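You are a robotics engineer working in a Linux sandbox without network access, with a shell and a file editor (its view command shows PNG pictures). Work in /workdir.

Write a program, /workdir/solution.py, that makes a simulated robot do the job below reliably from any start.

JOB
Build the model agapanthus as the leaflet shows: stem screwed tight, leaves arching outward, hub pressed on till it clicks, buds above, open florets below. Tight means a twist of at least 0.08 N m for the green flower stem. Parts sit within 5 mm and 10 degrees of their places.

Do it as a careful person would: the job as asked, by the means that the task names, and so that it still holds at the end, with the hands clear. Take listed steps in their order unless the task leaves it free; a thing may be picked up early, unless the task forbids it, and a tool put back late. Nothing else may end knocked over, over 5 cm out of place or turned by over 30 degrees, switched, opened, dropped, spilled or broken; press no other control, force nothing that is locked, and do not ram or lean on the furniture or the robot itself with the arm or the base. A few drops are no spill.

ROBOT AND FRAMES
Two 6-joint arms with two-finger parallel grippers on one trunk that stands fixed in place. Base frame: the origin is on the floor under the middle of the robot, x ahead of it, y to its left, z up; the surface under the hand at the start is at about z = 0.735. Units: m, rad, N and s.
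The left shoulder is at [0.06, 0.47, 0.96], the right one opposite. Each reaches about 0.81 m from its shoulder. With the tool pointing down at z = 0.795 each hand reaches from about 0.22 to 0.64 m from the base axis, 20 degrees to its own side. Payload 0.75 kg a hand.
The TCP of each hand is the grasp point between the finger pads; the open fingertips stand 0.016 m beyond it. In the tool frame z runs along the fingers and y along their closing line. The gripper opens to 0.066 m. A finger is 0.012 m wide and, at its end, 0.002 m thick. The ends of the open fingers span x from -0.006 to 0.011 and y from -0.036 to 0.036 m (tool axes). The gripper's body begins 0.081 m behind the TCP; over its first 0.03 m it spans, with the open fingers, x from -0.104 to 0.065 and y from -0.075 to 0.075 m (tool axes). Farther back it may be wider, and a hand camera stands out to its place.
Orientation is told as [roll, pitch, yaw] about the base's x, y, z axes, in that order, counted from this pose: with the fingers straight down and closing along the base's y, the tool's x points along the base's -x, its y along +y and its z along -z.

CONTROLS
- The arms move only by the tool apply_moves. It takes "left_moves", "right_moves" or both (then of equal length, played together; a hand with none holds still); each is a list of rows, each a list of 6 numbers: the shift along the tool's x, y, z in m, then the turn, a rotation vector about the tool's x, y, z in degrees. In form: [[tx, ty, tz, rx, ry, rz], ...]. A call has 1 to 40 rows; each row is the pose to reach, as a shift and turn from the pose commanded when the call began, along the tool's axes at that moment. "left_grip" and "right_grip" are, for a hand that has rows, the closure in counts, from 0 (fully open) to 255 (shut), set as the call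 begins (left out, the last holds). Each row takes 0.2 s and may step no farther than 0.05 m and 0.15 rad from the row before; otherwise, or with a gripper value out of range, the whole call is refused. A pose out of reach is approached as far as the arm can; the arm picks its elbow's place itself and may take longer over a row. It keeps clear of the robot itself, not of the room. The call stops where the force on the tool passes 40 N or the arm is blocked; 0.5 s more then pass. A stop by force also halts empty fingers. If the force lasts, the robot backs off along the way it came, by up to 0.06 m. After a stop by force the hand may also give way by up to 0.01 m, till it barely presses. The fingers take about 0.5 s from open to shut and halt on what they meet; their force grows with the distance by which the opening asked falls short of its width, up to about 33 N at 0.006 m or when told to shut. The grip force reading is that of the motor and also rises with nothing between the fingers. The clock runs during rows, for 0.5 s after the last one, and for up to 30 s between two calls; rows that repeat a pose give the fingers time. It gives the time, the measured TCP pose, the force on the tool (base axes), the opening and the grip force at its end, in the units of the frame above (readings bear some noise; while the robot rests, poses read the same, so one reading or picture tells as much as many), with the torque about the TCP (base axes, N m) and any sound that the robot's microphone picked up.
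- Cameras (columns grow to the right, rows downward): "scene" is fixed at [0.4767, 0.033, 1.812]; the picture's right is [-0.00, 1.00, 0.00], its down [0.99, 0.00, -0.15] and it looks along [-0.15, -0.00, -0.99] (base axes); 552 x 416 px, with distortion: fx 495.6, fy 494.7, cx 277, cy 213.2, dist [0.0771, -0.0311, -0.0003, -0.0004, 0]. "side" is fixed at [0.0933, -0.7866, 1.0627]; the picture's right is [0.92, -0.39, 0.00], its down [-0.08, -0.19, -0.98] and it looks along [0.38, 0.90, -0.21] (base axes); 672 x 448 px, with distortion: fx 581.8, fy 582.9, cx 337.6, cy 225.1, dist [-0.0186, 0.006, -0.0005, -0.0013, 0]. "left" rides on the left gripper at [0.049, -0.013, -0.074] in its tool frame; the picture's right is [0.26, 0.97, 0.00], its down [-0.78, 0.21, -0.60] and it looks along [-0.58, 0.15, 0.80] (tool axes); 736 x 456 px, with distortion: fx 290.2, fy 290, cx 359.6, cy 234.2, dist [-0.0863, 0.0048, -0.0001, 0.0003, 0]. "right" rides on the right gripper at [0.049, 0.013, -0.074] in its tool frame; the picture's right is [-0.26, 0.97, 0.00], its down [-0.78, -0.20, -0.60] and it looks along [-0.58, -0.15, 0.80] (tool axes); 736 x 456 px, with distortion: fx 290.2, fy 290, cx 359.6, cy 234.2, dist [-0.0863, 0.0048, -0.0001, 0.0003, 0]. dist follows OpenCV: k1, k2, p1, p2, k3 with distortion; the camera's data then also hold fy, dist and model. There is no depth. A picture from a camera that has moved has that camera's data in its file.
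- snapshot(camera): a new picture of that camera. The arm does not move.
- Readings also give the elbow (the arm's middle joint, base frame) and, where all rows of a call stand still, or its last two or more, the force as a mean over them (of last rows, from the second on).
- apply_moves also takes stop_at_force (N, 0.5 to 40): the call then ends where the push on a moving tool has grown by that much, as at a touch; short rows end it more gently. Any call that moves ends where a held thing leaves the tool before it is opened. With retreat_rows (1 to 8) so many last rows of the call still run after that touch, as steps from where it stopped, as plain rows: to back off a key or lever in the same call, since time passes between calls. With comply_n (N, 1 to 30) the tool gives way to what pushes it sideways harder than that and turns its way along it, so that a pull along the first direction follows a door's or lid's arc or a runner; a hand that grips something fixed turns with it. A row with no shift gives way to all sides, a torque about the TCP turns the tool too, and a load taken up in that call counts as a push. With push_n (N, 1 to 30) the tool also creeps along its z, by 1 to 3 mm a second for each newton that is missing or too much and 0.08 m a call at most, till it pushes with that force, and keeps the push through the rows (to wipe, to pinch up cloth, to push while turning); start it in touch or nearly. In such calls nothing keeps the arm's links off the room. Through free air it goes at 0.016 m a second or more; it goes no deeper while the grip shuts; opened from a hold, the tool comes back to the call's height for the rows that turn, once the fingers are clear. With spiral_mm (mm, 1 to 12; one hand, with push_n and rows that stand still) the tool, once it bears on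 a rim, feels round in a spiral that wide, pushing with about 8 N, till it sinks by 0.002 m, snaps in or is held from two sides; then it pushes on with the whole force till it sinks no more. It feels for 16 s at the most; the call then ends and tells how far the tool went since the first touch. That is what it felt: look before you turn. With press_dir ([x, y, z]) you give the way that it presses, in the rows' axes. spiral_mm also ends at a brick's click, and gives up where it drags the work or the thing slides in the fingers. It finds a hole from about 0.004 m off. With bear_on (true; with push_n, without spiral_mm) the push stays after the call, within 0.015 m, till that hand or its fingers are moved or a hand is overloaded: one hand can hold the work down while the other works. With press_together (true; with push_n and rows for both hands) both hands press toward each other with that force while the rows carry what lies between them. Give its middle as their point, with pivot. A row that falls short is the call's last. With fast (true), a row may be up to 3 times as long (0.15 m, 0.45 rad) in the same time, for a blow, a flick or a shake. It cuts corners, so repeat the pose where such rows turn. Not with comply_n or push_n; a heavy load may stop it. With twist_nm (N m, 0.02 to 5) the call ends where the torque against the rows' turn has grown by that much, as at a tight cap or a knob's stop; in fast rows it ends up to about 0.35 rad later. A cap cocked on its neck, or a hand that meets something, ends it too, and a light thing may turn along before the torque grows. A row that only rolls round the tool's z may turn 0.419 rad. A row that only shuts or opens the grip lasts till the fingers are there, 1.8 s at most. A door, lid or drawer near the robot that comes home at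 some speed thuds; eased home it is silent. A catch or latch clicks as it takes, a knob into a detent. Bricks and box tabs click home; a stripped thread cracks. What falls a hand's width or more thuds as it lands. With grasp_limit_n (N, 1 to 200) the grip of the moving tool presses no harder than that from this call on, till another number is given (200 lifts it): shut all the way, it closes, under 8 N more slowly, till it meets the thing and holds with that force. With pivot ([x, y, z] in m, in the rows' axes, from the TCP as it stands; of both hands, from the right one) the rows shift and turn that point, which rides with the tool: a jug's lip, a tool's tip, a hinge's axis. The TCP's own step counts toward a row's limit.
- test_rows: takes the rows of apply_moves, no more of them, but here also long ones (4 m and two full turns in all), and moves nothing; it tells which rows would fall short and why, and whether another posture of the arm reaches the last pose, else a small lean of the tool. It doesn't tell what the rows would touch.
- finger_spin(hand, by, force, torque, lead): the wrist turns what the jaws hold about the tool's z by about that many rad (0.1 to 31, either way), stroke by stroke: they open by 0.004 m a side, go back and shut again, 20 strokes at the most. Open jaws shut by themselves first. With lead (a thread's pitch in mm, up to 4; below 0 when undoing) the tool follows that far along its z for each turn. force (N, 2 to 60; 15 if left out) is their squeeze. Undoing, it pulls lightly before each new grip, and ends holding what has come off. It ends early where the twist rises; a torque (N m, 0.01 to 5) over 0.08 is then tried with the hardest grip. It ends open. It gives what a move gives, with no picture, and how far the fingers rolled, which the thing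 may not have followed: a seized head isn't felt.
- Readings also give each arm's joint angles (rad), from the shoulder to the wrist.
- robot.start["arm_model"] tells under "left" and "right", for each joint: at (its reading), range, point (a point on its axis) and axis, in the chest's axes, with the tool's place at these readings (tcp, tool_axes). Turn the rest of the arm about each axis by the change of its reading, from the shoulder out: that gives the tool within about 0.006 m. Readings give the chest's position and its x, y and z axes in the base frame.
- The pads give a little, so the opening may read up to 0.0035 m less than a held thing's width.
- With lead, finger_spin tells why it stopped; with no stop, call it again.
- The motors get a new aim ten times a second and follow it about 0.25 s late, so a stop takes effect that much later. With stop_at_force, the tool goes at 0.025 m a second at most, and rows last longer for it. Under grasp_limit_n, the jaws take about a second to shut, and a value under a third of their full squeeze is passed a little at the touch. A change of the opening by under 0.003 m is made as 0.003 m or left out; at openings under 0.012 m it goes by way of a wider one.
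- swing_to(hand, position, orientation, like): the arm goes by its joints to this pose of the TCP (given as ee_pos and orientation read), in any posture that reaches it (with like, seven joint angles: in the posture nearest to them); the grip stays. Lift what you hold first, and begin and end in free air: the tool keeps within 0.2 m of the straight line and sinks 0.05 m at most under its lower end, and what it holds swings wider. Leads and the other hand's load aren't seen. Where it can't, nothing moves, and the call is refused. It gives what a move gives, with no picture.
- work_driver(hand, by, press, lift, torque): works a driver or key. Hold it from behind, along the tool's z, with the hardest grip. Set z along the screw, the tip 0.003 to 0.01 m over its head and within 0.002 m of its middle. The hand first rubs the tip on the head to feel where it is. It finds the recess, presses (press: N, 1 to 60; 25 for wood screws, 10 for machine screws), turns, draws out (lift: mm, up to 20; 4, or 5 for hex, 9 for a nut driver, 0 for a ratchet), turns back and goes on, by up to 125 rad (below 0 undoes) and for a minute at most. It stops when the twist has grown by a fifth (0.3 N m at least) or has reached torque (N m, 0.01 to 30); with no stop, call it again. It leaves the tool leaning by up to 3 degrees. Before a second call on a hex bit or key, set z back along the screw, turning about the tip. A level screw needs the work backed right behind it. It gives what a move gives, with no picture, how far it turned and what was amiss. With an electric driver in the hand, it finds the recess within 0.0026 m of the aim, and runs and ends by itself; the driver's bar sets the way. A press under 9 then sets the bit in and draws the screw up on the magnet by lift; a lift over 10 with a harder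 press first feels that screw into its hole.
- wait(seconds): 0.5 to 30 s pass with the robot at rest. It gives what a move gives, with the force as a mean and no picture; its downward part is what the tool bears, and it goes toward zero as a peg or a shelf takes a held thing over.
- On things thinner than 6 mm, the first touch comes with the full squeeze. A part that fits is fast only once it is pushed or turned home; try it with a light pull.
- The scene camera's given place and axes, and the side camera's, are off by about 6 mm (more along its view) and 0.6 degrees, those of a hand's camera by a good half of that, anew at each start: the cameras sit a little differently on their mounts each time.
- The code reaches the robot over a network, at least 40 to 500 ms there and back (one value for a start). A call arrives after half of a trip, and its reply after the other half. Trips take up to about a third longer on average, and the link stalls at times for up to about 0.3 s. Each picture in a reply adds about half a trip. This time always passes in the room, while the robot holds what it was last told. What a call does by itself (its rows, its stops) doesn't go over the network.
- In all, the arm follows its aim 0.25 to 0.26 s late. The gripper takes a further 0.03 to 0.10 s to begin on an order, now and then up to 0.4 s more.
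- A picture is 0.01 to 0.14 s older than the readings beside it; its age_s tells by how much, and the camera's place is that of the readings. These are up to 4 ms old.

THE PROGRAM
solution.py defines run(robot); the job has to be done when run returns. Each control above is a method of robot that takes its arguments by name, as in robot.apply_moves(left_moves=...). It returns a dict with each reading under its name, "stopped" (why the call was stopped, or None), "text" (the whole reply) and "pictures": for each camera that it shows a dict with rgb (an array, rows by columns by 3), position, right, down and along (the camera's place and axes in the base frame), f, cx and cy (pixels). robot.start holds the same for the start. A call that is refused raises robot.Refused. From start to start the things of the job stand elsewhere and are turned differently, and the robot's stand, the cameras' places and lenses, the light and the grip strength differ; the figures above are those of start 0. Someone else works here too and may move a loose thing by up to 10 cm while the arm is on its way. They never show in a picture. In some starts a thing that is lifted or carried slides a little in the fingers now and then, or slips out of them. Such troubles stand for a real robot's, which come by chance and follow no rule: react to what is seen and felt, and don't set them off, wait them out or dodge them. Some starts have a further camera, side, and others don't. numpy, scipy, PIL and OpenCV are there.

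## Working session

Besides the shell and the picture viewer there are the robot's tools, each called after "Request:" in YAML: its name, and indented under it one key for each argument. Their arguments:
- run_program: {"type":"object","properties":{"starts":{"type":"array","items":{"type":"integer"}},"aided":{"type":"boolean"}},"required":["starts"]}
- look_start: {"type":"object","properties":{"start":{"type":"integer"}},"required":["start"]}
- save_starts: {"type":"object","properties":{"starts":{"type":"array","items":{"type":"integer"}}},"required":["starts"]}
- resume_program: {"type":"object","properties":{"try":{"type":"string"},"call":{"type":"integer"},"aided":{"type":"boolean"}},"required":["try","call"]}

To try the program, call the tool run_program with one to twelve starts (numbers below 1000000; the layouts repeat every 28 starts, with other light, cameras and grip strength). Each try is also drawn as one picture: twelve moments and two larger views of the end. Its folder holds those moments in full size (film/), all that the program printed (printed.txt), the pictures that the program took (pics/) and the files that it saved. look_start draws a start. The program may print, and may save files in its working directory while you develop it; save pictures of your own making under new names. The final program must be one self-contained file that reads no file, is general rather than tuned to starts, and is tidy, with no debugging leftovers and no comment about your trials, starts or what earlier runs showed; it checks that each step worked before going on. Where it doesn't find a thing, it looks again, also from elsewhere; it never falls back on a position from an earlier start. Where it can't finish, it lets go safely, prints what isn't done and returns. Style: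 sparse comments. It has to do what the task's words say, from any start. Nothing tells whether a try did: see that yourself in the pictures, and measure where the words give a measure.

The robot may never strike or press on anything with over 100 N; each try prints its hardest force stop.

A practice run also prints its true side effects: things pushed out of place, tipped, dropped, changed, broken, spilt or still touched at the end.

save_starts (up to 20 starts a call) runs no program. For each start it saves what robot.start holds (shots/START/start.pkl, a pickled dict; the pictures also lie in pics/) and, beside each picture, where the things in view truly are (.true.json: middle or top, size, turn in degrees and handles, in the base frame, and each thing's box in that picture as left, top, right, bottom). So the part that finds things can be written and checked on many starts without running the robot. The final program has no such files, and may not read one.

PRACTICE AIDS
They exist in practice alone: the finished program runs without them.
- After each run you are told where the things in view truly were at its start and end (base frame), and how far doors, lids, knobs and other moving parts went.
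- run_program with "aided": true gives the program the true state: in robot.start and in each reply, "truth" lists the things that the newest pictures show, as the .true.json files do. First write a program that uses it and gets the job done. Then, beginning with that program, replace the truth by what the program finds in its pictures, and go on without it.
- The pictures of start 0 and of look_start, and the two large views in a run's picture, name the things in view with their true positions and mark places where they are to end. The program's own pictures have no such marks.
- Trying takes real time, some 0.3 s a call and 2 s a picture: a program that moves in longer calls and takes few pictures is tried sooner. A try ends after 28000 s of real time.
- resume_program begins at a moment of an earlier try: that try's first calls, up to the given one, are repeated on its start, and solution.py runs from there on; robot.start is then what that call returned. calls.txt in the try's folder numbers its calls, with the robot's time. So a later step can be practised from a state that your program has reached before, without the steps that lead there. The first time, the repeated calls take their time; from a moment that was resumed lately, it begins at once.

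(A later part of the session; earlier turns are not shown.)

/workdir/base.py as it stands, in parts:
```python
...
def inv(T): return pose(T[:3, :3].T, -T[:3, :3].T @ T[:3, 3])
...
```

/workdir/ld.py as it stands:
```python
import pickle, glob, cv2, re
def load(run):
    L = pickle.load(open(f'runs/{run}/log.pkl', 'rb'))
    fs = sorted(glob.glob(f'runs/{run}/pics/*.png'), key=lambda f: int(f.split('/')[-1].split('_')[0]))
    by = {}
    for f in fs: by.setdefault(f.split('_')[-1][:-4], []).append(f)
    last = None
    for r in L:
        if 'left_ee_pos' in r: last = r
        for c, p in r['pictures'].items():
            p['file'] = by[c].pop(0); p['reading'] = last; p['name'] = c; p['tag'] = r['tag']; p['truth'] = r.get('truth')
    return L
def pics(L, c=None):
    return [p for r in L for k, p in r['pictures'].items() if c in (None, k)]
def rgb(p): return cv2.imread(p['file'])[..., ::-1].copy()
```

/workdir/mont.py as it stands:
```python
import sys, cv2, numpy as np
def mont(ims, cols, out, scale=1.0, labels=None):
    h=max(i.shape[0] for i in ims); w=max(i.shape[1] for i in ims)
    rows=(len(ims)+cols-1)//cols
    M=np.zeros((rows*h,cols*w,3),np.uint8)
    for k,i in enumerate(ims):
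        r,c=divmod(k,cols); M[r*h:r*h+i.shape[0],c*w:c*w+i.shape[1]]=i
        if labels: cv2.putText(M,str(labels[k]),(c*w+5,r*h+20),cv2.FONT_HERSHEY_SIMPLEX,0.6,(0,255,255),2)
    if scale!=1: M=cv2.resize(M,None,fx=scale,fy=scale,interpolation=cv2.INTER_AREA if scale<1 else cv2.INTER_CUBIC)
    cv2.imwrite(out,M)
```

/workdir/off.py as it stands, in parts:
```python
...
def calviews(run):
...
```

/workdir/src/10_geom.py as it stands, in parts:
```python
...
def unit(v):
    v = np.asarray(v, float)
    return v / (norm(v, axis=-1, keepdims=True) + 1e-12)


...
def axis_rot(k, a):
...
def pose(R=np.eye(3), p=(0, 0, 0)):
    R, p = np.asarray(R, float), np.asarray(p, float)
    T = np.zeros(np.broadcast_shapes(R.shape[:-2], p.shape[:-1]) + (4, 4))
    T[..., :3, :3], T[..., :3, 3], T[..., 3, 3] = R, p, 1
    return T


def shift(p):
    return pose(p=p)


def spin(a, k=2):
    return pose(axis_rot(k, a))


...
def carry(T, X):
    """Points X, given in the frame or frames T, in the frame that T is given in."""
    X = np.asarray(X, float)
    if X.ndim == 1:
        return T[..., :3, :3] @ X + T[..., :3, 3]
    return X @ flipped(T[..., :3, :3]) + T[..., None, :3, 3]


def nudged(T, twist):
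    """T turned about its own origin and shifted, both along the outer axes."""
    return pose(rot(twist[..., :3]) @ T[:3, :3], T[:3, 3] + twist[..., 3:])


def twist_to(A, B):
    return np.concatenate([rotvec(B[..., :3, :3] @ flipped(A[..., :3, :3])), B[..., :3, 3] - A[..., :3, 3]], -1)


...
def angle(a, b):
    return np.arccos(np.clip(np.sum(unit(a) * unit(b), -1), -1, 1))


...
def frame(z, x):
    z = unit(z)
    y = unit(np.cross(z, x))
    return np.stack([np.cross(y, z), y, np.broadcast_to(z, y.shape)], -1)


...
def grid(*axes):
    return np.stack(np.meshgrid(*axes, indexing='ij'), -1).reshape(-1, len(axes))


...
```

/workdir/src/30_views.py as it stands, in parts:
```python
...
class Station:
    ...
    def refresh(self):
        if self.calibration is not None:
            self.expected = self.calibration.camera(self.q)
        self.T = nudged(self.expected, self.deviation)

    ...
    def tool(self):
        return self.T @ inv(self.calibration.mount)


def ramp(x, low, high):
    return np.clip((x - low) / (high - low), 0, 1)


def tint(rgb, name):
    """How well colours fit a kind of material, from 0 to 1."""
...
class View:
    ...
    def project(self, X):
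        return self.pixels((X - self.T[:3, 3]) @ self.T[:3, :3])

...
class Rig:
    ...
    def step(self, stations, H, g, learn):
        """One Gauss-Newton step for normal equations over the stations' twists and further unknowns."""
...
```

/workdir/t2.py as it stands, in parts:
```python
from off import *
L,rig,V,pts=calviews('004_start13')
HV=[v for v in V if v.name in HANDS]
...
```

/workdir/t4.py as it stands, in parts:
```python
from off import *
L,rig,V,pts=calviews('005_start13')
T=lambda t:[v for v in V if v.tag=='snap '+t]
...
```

View /workdir/v/a.png

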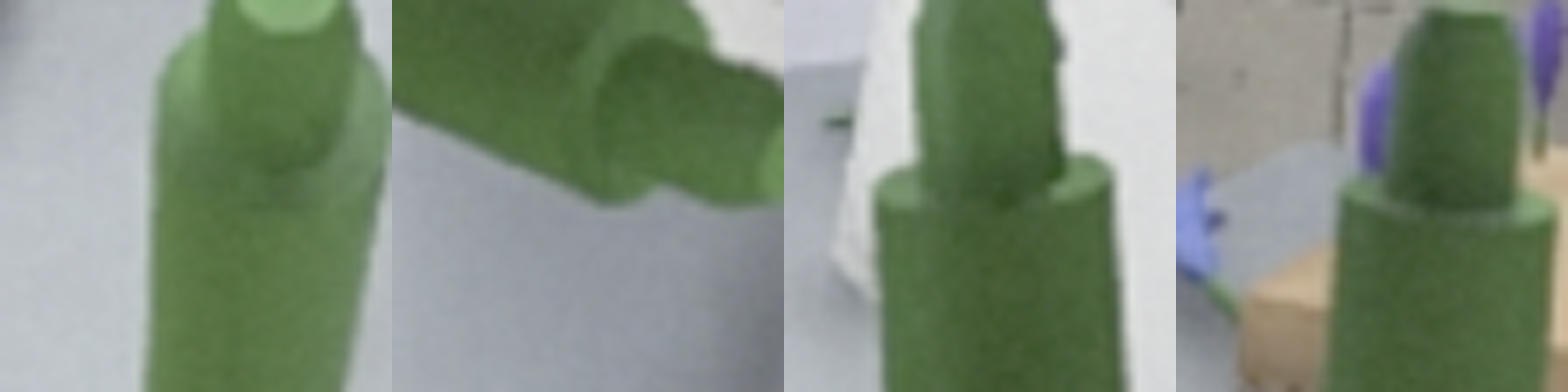

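View /workdir/v/b.png

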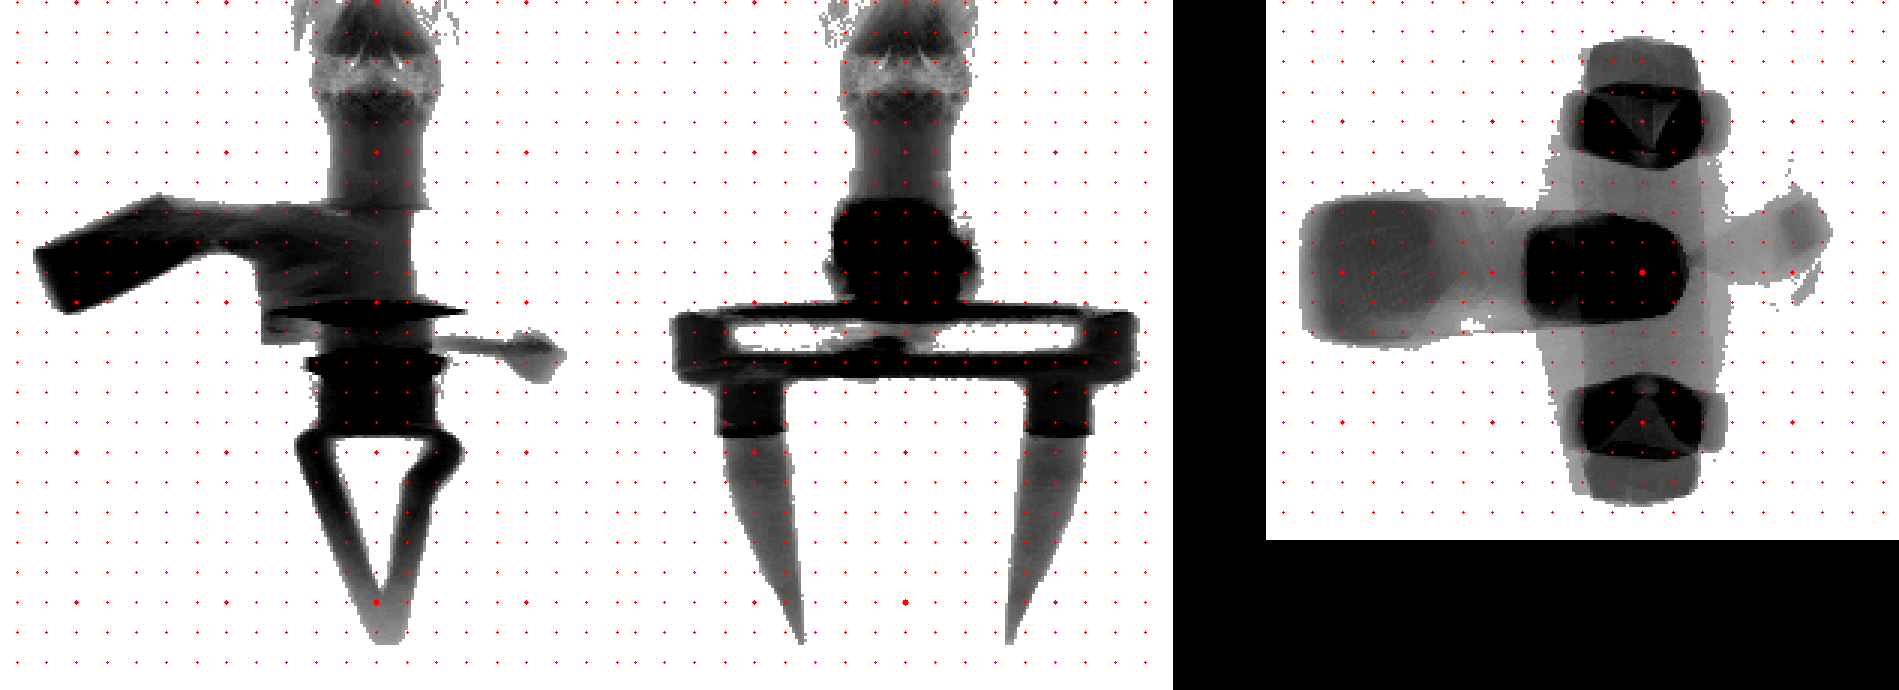

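```bash
cd /workdir
cat > src/20_shapes.py <<'E'


# ------------------------------------------------------------------ shapes

def loft(rings, tone):
    """A closed body through a row of equal polygons. Bodies without a tone only hide what is behind them."""
    rings = np.asarray(rings, float)
    m, k = rings.shape[:2]
    a = (np.arange(m - 1)[:, None] * k + np.arange(k)).ravel()
    b = a - a % k + (a + 1) % k
    fan = np.c_[np.zeros(k - 2, int), np.arange(1, k - 1), np.arange(2, k)]
    faces = np.r_[np.c_[a, b, b + k], np.c_[a, b + k, a + k], fan[:, ::-1], fan + (m - 1) * k]
    corners = rings.reshape(-1, 3)
    if np.linalg.det(corners[faces]).sum() < 0:
        faces = faces[:, ::-1]
    return corners, faces, tone


def lathe(profile, tone, T=np.eye(4), sides=12):
    """A turned body from (radius, height) pairs in mm."""
    circle = axis_rot(2, np.arange(sides) * 2 * np.pi / sides)[..., 0] * (1 + 1.65 / sides ** 2)
    return loft([carry(T, (r * circle + z * EZ) / 1000) for r, z in profile], tone)


def oblong(x0, x1, y0, y1, z):
    return np.array([[x0, y0, z], [x1, y0, z], [x1, y1, z], [x0, y1, z]]) / 1000


def block(x0, x1, y0, y1, z0, z1, tone=None, T=np.eye(4)):
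    return loft([carry(T, oblong(x0, x1, y0, y1, z)) for z in (z0, z1)], tone)


def strap(spine):
    """A leaf from rows of (outward, height, width, thickness) in mm."""
    spine = np.array(spine) / 1000
    middle = np.c_[spine[:, 0], 0 * spine[:, 0], spine[:, 1]]
    along = unit(np.diff(middle, axis=0))
    face = np.cross(EY, unit(np.r_[along[:1], along] + np.r_[along, along[-1:]]))
    corners = [middle + a * face * spine[:, 3:] / 2 + b * EY * spine[:, 2:3] / 2
               for a, b in ((-1, -1), (1, -1), (1, 1), (-1, 1))]
    return loft(np.stack(corners, 1), 'green')


class Mesh:
    def __init__(self, *bodies):
        self.bodies = bodies
        self.triangles = np.concatenate([corners[faces] for corners, faces, _ in bodies])
        points = self.triangles.reshape(-1, 3)
        self.middle = (points.min(0) + points.max(0)) / 2
        self.radius = norm(points - self.middle, axis=1).max()
        ends, normals, tones = [np.zeros((0, 2, 3))], [np.zeros((0, 2, 3))], []
        for corners, faces, tone in bodies:
            if tone is None:
                continue
            a, b, c = corners[faces].transpose(1, 0, 2)
            edges = np.sort(faces[:, [[0, 1], [1, 2], [2, 0]]].reshape(-1, 2), 1)
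            twins = np.lexsort(edges.T).reshape(-1, 2)
            sides = unit(np.cross(b - a, c - a) * 1e6)[twins // 3]
            bent = angle(sides[:, 0], sides[:, 1]) > 0.02
            ends.append(corners[edges[twins[bent, 0]]])
            normals.append(sides[bent])
            tones += [tone] * bent.sum()
        self.ends, self.normals, self.tones = np.concatenate(ends), np.concatenate(normals), np.array(tones)
        self.sharp = angle(self.normals[:, 0], self.normals[:, 1]) > 1.0
E
cat > src/35_fit.py <<'E'


# ------------------------------------------------- fitting shapes to edges

def hidden(eye, X, blockers):
    """Which points X lie behind one of the (mesh, pose) pairs as seen from the eye."""
    covered = np.zeros(len(X), bool)
    for mesh, T in blockers:
        rays, origin = (X - eye) @ T[:3, :3], carry(inv(T), eye)
        middle, length = mesh.middle - origin, norm(rays, axis=1)
        nearest = rays * np.clip(rays @ middle / length ** 2, 0, 1)[:, None]
        test = np.nonzero(~covered & (norm(nearest - middle, axis=1) < mesh.radius))[0]
        if not len(test):
            continue
        corners = mesh.triangles - origin
        planes = np.cross(corners, np.roll(corners, -1, 1))
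        volume = np.sum(planes[:, 0] * corners[:, 2], 1)
        planes, volume = planes[volume < 0].astype(np.float32), volume[volume < 0].astype(np.float32)
        short = (rays[test] * (1 - 0.001 / length[test, None])).astype(np.float32)
        a, b, c = (short @ planes[:, k].T for k in range(3))
        covered[test] = ((a <= 0) & (b <= 0) & (c <= 0) & (a + b + c < volume)).any(1)
    return covered


class Outline:
    """Samples on the edges of a thing that a view should show, and the edges found across them."""

    def __init__(self, thing, view, blockers, reach, creases):
        self.thing, self.view = thing, view
        mesh, T = thing.mesh, thing.seen_in(view)
        eye = carry(inv(T), view.T[:3, 3])
        facing = np.sum(mesh.normals * (eye - mesh.ends[:, :1]), 2) > 0
        rim = facing[:, 0] != facing[:, 1]
        edge = np.nonzero(rim | (mesh.sharp & facing[:, 0] & creases))[0]
        length = angle(mesh.ends[edge, 0] - eye, mesh.ends[edge, 1] - eye) * view.focal[0] + 1e-9
        total = np.cumsum(length)
        marks = np.arange(0.5, length.sum(), max(2.5, length.sum() / 700))
        k = np.searchsorted(total, marks)
        edge, share = edge[k], ((total[k] - marks) / length[k])[:, None]
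        X = mesh.ends[edge, 0] * share + mesh.ends[edge, 1] * (1 - share)
        along = unit(mesh.ends[edge, 1] - mesh.ends[edge, 0])
        out = unit(np.cross(along, X - eye))
        out *= np.where(np.sum(out * mesh.normals[edge].sum(1), 1) < 0, -1, 1)[:, None]
        uv = view.project(carry(T, X))
        across = unit(view.project(carry(T, X + 1e-4 * along)) - uv)[:, ::-1] * [1, -1]
        across *= np.where(np.sum(across * (view.project(carry(T, X + 1e-4 * out)) - uv), 1) < 0, -1, 1)[:, None]
        keep = np.nonzero(((uv > 4) & (uv < view.size - 5)).all(1))[0]
        keep = keep[~hidden(view.T[:3, 3], carry(T, (X + 1.5e-4 * out)[keep]), blockers)]
        self.X, self.uv, self.across = X[keep], uv[keep], across[keep]
        self.tones, self.rim = mesh.tones[edge[keep]], rim[edge[keep]]
        beside = self.X + 2.0 * out[keep] * norm(self.X - eye, axis=1, keepdims=True) / view.focal[0]
        self.border = self.rim & ~hidden(view.T[:3, 3], carry(T, eye + 4 * (beside - eye)), [(mesh, T)])
        self.weight = self.offset = self.strength = self.filled = np.zeros(len(keep))
        if len(keep) >= 4:
            self.search(reach)

    def search(self, reach):
        steps = np.arange(-reach - 3, reach + 4)
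        line = self.uv[:, None] + steps[:, None] * self.across[:, None]
        aside = 0.8 * self.across[:, None, ::-1] * [1, -1]
        image = self.view.rgb.astype(np.float32)
        colour = sum(cv2.remap(image, (line + k * aside).astype(np.float32), None, cv2.INTER_CUBIC,
                               borderMode=cv2.BORDER_REPLICATE) for k in (-1, 0, 1)) / 3
        change = colour[:, 2:] - colour[:, :-2]
        slope = norm(change, axis=2)
        before, here, after = slope[:, 1:-3], slope[:, 2:-2], slope[:, 3:-1]
        peak = (here > before) & (here >= after)
        place = steps[3:-3] + np.where(peak, 0.5 * (before - after) / np.minimum(before - 2 * here + after, -1e-6), 0)
        like = np.zeros(colour.shape[:2])
        for tone in set(self.tones):
            like[self.tones == tone] = 1.0 if tone == 'hole' else tint(colour[self.tones == tone], tone)
        inner, outer = np.maximum(like[:, 1:-5], like[:, 2:-4]), np.minimum(like[:, 5:-1], like[:, 6:])
        vivid = (self.border & np.isin(self.tones, ('green', 'blue', 'wood', 'black')))[:, None]
        contrast = here / (0.12 * colour[:, 3:-3].mean(2) + 7)
        score = peak * ramp(contrast, 0.3, 2.0) ** 0.7 * inner * (1 - 0.7 * vivid * outer)
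        dark = np.isin(self.tones, ('hole', 'black')) & self.rim
        score[dark] *= change[dark, 2:-2].sum(2) > 0
        shifts = grid(*[np.arange(-reach, reach + 1)] * 2) if reach > 3 else np.zeros((1, 2))
        shifts = shifts[norm(shifts, axis=1) <= reach]
        soft = ndimage.grey_dilation(score, structure=np.array([[-0.3, 0, -0.3]]))
        sure = np.where(self.border | dark, 1.0, 0.4)
        rows = np.arange(len(score))
        votes = sure @ soft[rows[:, None], np.rint(self.across @ shifts.T).astype(int) + reach]
        common = self.across @ shifts[np.argmax(votes * (1 - 0.15 * norm(shifts, axis=1) / reach))]
        best = np.argmax(score / (1 + ((place - common[:, None]) / (0.8 + 0.25 * reach)) ** 2), 1)
        self.offset, self.strength = place[rows, best], score[rows, best]
        self.weight = self.strength * sure
        self.filled = inner[:, reach]

    def misses(self):
        X = carry(self.thing.seen_in(self.view), self.X)
        return X, np.sum((self.view.project(X) - self.uv) * self.across, 1) - self.offset

    def tally(self):
        """How many samples of the outer contour lie on an edge, and how many there are."""
        counted = self.border | (self.tones == 'hole') & self.rim
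        return np.sum(counted & (self.strength > 0.12) & (np.abs(self.misses()[1]) < 1.3)), counted.sum()


def fit(rig, spreads, views, others, reaches=(10, 5, 3, 2), learn=False):
    """Moves things, and slightly the cameras, till their outlines lie on the pictures' edges.

    `spreads` maps each thing to how far it may be from its present pose. Returns each thing's outlines.
    """
    things = list(spreads)
    holders = [thing.holder for thing in things if thing.holder]
    stations = list(dict.fromkeys(view.stations[name] for view in views for name in [view.name] + holders))
    column = {item: 6 * k + np.arange(6) for k, item in enumerate(stations + things)}
    before = {thing: thing.T for thing in things}
    for reach in reaches:
        outlines = []
        for view in views:
            blockers = [(t.mesh, t.seen_in(view)) for t in dict.fromkeys(things + list(others))] + arm_meshes(view)
            outlines += [Outline(thing, view, blockers, reach, reach <= 3) for thing in things]
        for scale in (0.6, 0.35, 0.25):
            H, g = np.zeros((6 * len(column),) * 2), np.zeros(6 * len(column))
            for line in outlines:
                view, thing = line.view, line.thing
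                X, miss = line.misses()
                uv = view.project(X)
                pull = np.stack([np.sum((view.project(X + 1e-5 * e) - uv) * line.across, 1) for e in np.eye(3)], 1) / 1e-5

                def about(T, R=np.eye(3)):
                    return np.c_[np.cross(X - T[:3, 3], pull) @ R, pull @ R]

                J, at = [-about(view.T), about(thing.seen_in(view))], [column[view.station], column[thing]]
                if thing.holder:
                    hand = view.stations[thing.holder]
                    J[1:] = about(thing.seen_in(view), hand.tool[:3, :3]), about(hand.T)
                    at.append(column[hand])
                J, at = np.concatenate(J, 1), np.concatenate(at)
                weight = line.weight / (1 + (miss / (0.2 + scale * reach)) ** 2) ** 1.5
                np.add.at(H, np.ix_(at, at), J.T @ (J * weight[:, None]))
                np.add.at(g, at, J.T @ (miss * weight))
            for thing in things:
                at, weight = column[thing], np.asarray(spreads[thing], float) ** -2
                H[at, at] += weight
                g[at] += weight * twist_to(before[thing], thing.T)
                if thing.kind.round:
                    H[np.ix_(at[:3], at[:3])] += 1e6 * np.outer(thing.T[:3, 2], thing.T[:3, 2])
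            change = rig.step(stations, H, g, learn)
            for thing in things:
                thing.T = nudged(thing.T, change[column[thing]])
                thing.doubt = rig.covariance[np.ix_(*[column[thing] + 36 * learn] * 2)]
    return {thing: [line for line in outlines if line.thing is thing] for thing in things}


def agreement(outlines):
    found, expected = np.sum([line.tally() for line in outlines], 0)
    return found / (expected + 6)
E
cat > shapes0.py <<'E'
from off import *
def socket(tilt,az): return pose(axis_rot(2,az)@axis_rot(1,np.radians(tilt)))
def mk_hub(p):
    rs,rb,zb,rt,ri,L0,L1,L2,t1,t2,z1,z2=p
    B=[lathe([(rs,0),(rs,zb-5)],'green'),lathe([(rb*np.sin(a),zb-rb*np.cos(a)) for a in np.linspace(0.4,2.2,8)],'green',sides=16)]
    for t,az,L,z in [(0,0,L0,zb)]+[(t1,(k+.5)*2*np.pi/5,L1,z1) for k in range(5)]+[(t2,k*2*np.pi/5,L2,z2) for k in range(5)]:
        B.append(lathe([(rt,9),(rt,L),(ri,L),(2.5,L-5),(0.1,L-12)],'green',shift([0,0,z/1000])@socket(t,az)))
    return Mesh(*B)
def mk_stem(p):
    rc,hc,r,h,rs,h2,rt,h3=p
    return Mesh(lathe([(rc,0),(rc,hc)],'green'),lathe([(r,hc-1),(r,h)],'green',sides=16),lathe([(rs,h-1),(rs,h2),(rt,h3)],'green'))
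def mk_bud(p):
    return Mesh(lathe([(1.2,0),(p[0],2.5),(p[0],p[1]+3)],'green'),lathe([(p[2],p[1]),(p[3],44),(p[4],52),(p[5],60),(p[6],67),(p[7],73),(p[8],76.5),(1.2,p[9])],'blue'))
def mk_floret(p):
    return Mesh(lathe([(p[7],0),(p[0],2.5),(p[0],p[1]+2)],'green'),lathe([(p[2],p[1]),(p[3],p[1]+3),(p[4],46),(p[5],53),(p[6],60)],'blue'),lathe([(7.5,59),(11,68),(18,75)],None))
def mk_plinth(p):
    a,h0,b,h1,r,w,t,rs,hs=p
    return Mesh(block(-a,a,-a,a,0,h0,'grey'),block(-b,b,-b,b,h0,h1,'grey'),lathe([(rs,h1-1),(rs,hs-2.5),(rs-1,hs)],'grey'),*[block(r-t,r+t,-w,w,h1,h1+.01,'hole',spin(k*np.pi/2)) for k in range(4)])
def mk_board(p):
    a,b,h,r=p
    return Mesh(block(-a,a,-b,b,0,h,'wood'),*[lathe([(r,h),(r,h+.01)],'hole',shift([x,y,0]),8) for x,y in [(0,-.0975),(0,-.0325),(.07,-.0325),(.07,.0325),(.07,.0975)]])
def mk_rack(p):
    a,y0,y1,y2,h,h2=p
    return Mesh(block(-a,a,y0,y1,0,h,'wood'),block(-a,a,y1-1,y2,0,h2,'wood'))
NL=8
def mk_leaf(p):
    t,w0,h0=p[:3]; seg=p[3:3+NL]; an=np.radians(p[3+NL:3+2*NL]); w=p[3+2*NL:3+3*NL]; t2=p[-1]
    x=np.cumsum(seg*np.sin(an)); z=h0+np.cumsum(seg*np.cos(an))
    return Mesh(strap([(0,0,w0,t),(0,h0,w0,t)]+[(a,b,c,t+(t2-t)*k/(NL-1)) for k,(a,b,c) in enumerate(zip(x,z,w))]))
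PAR=dict(hub=[6.5,12.5,26,4.8,3.7,31,31,31,28,58,26,26],stem=[10.5,14,7,139,4.3,149,3,153],bud=[2,35,2.3,4,5.7,6.8,6.8,5.2,3,77.5],floret=[2,38,2.5,4,5,5.3,7,1.3],plinth=[55,25,50,39,32.3,7,1.7,3,52],board=[95,125,25,2.3],rack=[100,-90,15,85,25,4],
  leaf=[2.4,13.5,22]+[14.5]*NL+[3,10,22,37,55,75,97,118]+[17,19,20,19.5,18,15,10,2]+[1.5])
if os.path.exists('par.pkl'): PAR.update(pickle.load(open('par.pkl','rb')))
MK={k:globals()['mk_'+k] for k in PAR}
class K0:
    def __init__(s,n): s.name=n; s.round=n in('stem','bud','floret'); s.mesh=MK[n](np.array(PAR[n],float))
KK={n:K0(n) for n in PAR}
class T0:
    holder=None
    def __init__(s,n,T): s.kind=KK[n]; s.T=T
    mesh=property(lambda s:s.kind.mesh)
    def seen_in(s,v): return s.T
FM=Mesh(loft([oblong(-2,8,-.5,3,17),oblong(-10,13,1,10,-1),oblong(-21,19,3,24,-29),oblong(-28,30,5,28,-46),oblong(-28,30,5,31,-56),oblong(-22,22,6,31,-75)],None))
import off
def arm_meshes(v):
    return [(FM,v.stations[h].tool@np.diag([1,s,1,1.])@shift([0,v.openings[h]/2,0])) for h in HANDS for s in (1,-1)]
if not hasattr(off,'arm_meshes'): off.arm_meshes=arm_meshes
def draw(lines,pad=25,size=480):
    v=lines[0].view; U=np.concatenate([v.project(l.misses()[0]) for l in lines])
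    if not len(U): return np.zeros((size,size,3),np.uint8)
    c=(U.min(0)+U.max(0))/2; r=np.ptp(U,axis=0).max()/2+pad; s=size/2/r
    im=cv2.warpAffine((255*(v.rgb[...,::-1]/255.)**0.7).astype(np.uint8),np.array([[s,0,size/2-s*c[0]],[0,s,size/2-s*c[1]]]),(size,size),flags=cv2.INTER_CUBIC)
    for l in lines:
        X,m=l.misses()
        for u,a,b in zip((v.project(X)-c)*s+size/2,m,l.strength): cv2.circle(im,(int(u[0]*4),int(u[1]*4)),5,(0,255,255) if abs(a)<1.3 and b>.12 else (0,0,255),-1,cv2.LINE_AA,2)
    return im
E
cat > t5.py <<'E'
from shapes0 import *
from scipy.optimize import least_squares
L,rig,V,pts=calviews('004_start13')
L2,rig2,V2,_=calviews('005_start13')
for v in V2:
    for h in HANDS: v.stations[h].calibration=rig.arms[h]; v.stations[h].deviation*=0; v.stations[h].refresh()
far=[v for v in V if v.name in HANDS][2::2]
near=[v for v in V2 if v.tag.split()[-1] in('hub','leaf','stem','foot','floret','bud')]
pv=[v for v in V2 if v.tag.endswith('plinth')]
o=np.array([0.002,0,0])
pl=T0('plinth',pose(axis_rot(2,np.radians(-104)),o+[0.496,0.076,TABLE])); pl2=T0('plinth',pose(axis_rot(2,np.radians(-104)),o+[0.428,0.053,TABLE]))
bo=T0('board',shift(o+[0.45,0.35,TABLE])); ra=T0('rack',shift([0.45,-0.217,TABLE]))
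leaves=[T0('leaf',pose(axis_rot(2,-np.pi/2),[x,-0.217,0.7385])) for x in(.375,.425,.475,.525)]
buds=[T0('bud',shift(o+[.38,y,0.739])) for y in (.2525,.3175)]
st=T0('stem',shift([0.5,-0.167,0.739]))
def centroid(views,tone,guess):
    A=np.zeros((3,3));b=np.zeros(3)
    for v in views:
        n,lab,stats,cen=cv2.connectedComponentsWithStats((v.map(tone)>128).astype(np.uint8))
        k=min([k for k in range(1,n) if stats[k,4]>150],key=lambda k:norm(cen[k]-v.project(np.array(guess))))
        d=v.rays(cen[k])[0];M=np.eye(3)-np.outer(d,d);A+=M;b+=M@v.T[:3,3]
    return np.linalg.solve(A,b)
tag=lambda t:[v for v in V2 if v.tag.endswith(t)]
c=centroid(tag('hub'),'green',[.325,-.085,.765]);print(c)
best=[]
for a in np.arange(0,72,12):
    hub=T0('hub',pose(axis_rot(2,np.radians(a)),[c[0],c[1],TABLE]))
    r=fit(rig,{hub:[1e-3,1e-3,.3,.005,.005,1e-4]},tag('hub'),[],(8,4,3)); best.append((agreement(r[hub]),hub.T))
print([round(b[0],2) for b in best]); hub.T=max(best,key=lambda b:b[0])[1]
b=centroid(tag('floret'),'blue',[.347,.139,.745]);g=centroid(tag('floret')[:3],'green',[.347,.139,.745]); d=unit((b-g)*[1,1,0]); d=d*np.sin(1.36)+EZ*np.cos(1.36)
fl=T0('floret',pose(frame(d,EZ),o+[.347,.139,.745]-0.038*d))
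flat=[2e-4,2e-4,.05,.005,.005,5e-5]
sp={pl:flat,bo:flat,ra:flat,hub:flat,st:[.02,.02,.1,.005,.005,5e-5],fl:[.1]*3+[.005]*3}
sp.update({l:[2e-4,2e-4,.02,.003,.003,5e-5] for l in leaves}); sp.update({l:[.02,.02,.02,.003,.003,5e-5] for l in buds})
for it in range(5):
    t=time.time()
    R=fit(rig,sp,far+near,[],(12,6) if it==0 else (6,3) if it<3 else (3,2),learn=True)
    for v in pv: v.station.refresh()
    R.update(fit(rig,{pl2:flat},pv,[],(10,5,3,2)))
    for n in PAR:
        th=[t for t in R if t.kind.name==n]; ls=[l for t in th for l in R[t] if len(l.X)>4 and (l.view not in far or n in('board','rack','plinth','stem'))]
        m0=KK[n].mesh; p0=np.array(PAR[n],float); tri0=m0.triangles
        segA=tri0.reshape(-1,3); segB=np.roll(tri0,-1,1).reshape(-1,3); D=segB-segA
        dT=[(MK[n](p0+e*1e-2).triangles-tri0)/1e-2 for e in np.eye(len(p0))]
        dA=np.array([d.reshape(-1,3) for d in dT]); dB=np.array([np.roll(d,-1,1).reshape(-1,3) for d in dT])
        N=len(p0)+6*len(th); H=np.zeros((N,N)); gg=np.zeros(N); H[range(len(p0)),range(len(p0))]=[0.3]*len(p0) if n!='leaf' else [1,1,1]+[.5]*NL+[.02]*NL+[.3]*NL+[1]
        for k,t_ in enumerate(th): i=len(p0)+6*k+np.arange(6); H[i,i]=np.array(sp.get(t_,flat))**-2.
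        for l in ls:
            s=np.clip(np.einsum('nmk,mk->nm',l.X[:,None]-segA,D)/(D*D).sum(1),0,1); e=norm(l.X[:,None]-segA-s[...,None]*D,axis=2).argmin(1); s=s[np.arange(len(e)),e][:,None]
            X,m=l.misses(); uv=l.view.project(X); pull=np.stack([np.sum((l.view.project(X+1e-5*a)-uv)*l.across,1) for a in np.eye(3)],1)/1e-5
            J=np.zeros((len(X),N)); J[:,:len(p0)]=np.einsum('pnk,nk->np',dA[:,e]*(1-s)+dB[:,e]*s,pull@l.thing.T[:3,:3])
            k=len(p0)+6*th.index(l.thing); J[:,k:k+6]=np.c_[np.cross(X-l.thing.T[:3,3],pull),pull]
            w=l.weight/(1+(m/(3 if it<2 else 1))**2); H+=J.T@(J*w[:,None]); gg+=J.T@(m*w)
        d=-np.linalg.solve(H,gg); PAR[n]=list(p0+d[:len(p0)]); KK[n].mesh=MK[n](np.array(PAR[n]))
        for k,t_ in enumerate(th): t_.T=nudged(t_.T,d[len(p0)+6*k:][:6])
        if it==4: print(n,np.round(PAR[n],2).tolist(),'agree',round(agreement(ls),2),[t_.T[:3,3].round(4).tolist() for t_ in th])
print(time.time()-t,fl.T[:3,2],st.T[:3,2])
for h in HANDS: print('  ',(rig.arms[h].errors*1e3).round(1))
print(np.std([v.station.deviation for v in near],0)*1e3)
pickle.dump(PAR,open('par_new.pkl','wb')); rig.keep(); pickle.dump((rig.mean,rig.certainty),open('cal13.pkl','wb'))
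pick=lambda t,v:[l for l in R[t] if l.view is v]
mont([draw(pick(hub,tag('hub')[k])) for k in(1,4)]+[draw(pick(leaves[0],tag('leaf')[k])) for k in(0,2,5)]+[draw(pick(st,tag('stem')[k])) for k in(1,)]+[draw(pick(st,tag('foot')[0]))]+[draw(pick(fl,tag('floret')[k])) for k in(0,4)]+[draw(pick(buds[0],tag('bud')[1]))]+[draw(pick(pl2,pv[3])),draw(pick(pl,far[0]))],4,'v/a.png')
E
python3 t5.py
```

```text
[ 0.3239 -0.0707  0.7699]
[np.float64(0.39), np.float64(0.35), np.float64(0.2), np.float64(0.18), np.float64(0.18), np.float64(0.23)]
hub [7.27, 12.98, 27.72, 4.63, 3.72, 27.2, 27.46, 26.52, 31.15, 64.54, 27.09, 29.01] agree 0.93 [[0.3234, -0.0715, 0.7338]]
stem [12.36, 13.71, 6.59, 136.12, 3.84, 144.04, -1.11, 148.28] agree 0.89 [[0.5048, -0.1594, 0.7383]]
bud [2.2, 37.57, 2.27, 3.49, 5.71, 6.77, 6.9, 5.46, 2.85, 77.5] agree 0.91 [[0.3817, 0.2526, 0.7392], [0.382, 0.318, 0.7392]]
floret [2.3, 37.79, 2.11, 3.49, 5.6, 6.22, 6.24, 1.41] agree 0.94 [[0.3727, 0.1673, 0.7363]]
plinth [54.92, 23.33, 49.93, 39.41, 31.99, 7.59, 1.96, 2.94, 51.59] agree 0.96 [[0.4973, 0.0761, 0.735], [0.4288, 0.0531, 0.7349]]
board [95.04, 125.05, 24.56, 2.29] agree 0.87 [[0.452, 0.3499, 0.7352]]
rack [99.75, -89.33, 15.37, 84.96, 23.06, 2.97] agree 0.91 [[0.4495, -0.2176, 0.7348]]
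leaf [2.72, 15.18, 21.59, 17.21, 17.12, 4.63, 19.79, 20.55, 9.43, 11.86, 14.53, 1.03, 14.68, 19.58, 32.6, 55.46, 78.1, 81.19, 118.33, 18.01, 19.64, 20.06, 20.01, 18.14, 15.74, 12.74, 2.0, 1.57] agree 0.9 [[0.3747, -0.2171, 0.7392], [0.4247, -0.2174, 0.7391], [0.4747, -0.2176, 0.739], [0.5247, -0.2177, 0.7388]]
5.460260391235352 [-0.6414 -0.735   0.2197] [ 0.0014 -0.0024  1.    ]
   [ 11.4   3.5  -5.4 -19.8 -16.5  47.5   0.7   0.8  -0.2  -1.9   0.8  -0.1  -6.8   1.   -0.5  -4.3   1.1  -0.7]
   [-15.6  -5.5   3.3  41.2  12.3 -48.4   5.8   4.2  -0.2   2.2  -1.5  -1.4  -0.5  -5.1  -0.5  -3.3  -0.8   1. ]
[0.3715 0.3981 0.5949 0.1838 0.1483 0.1412]
```

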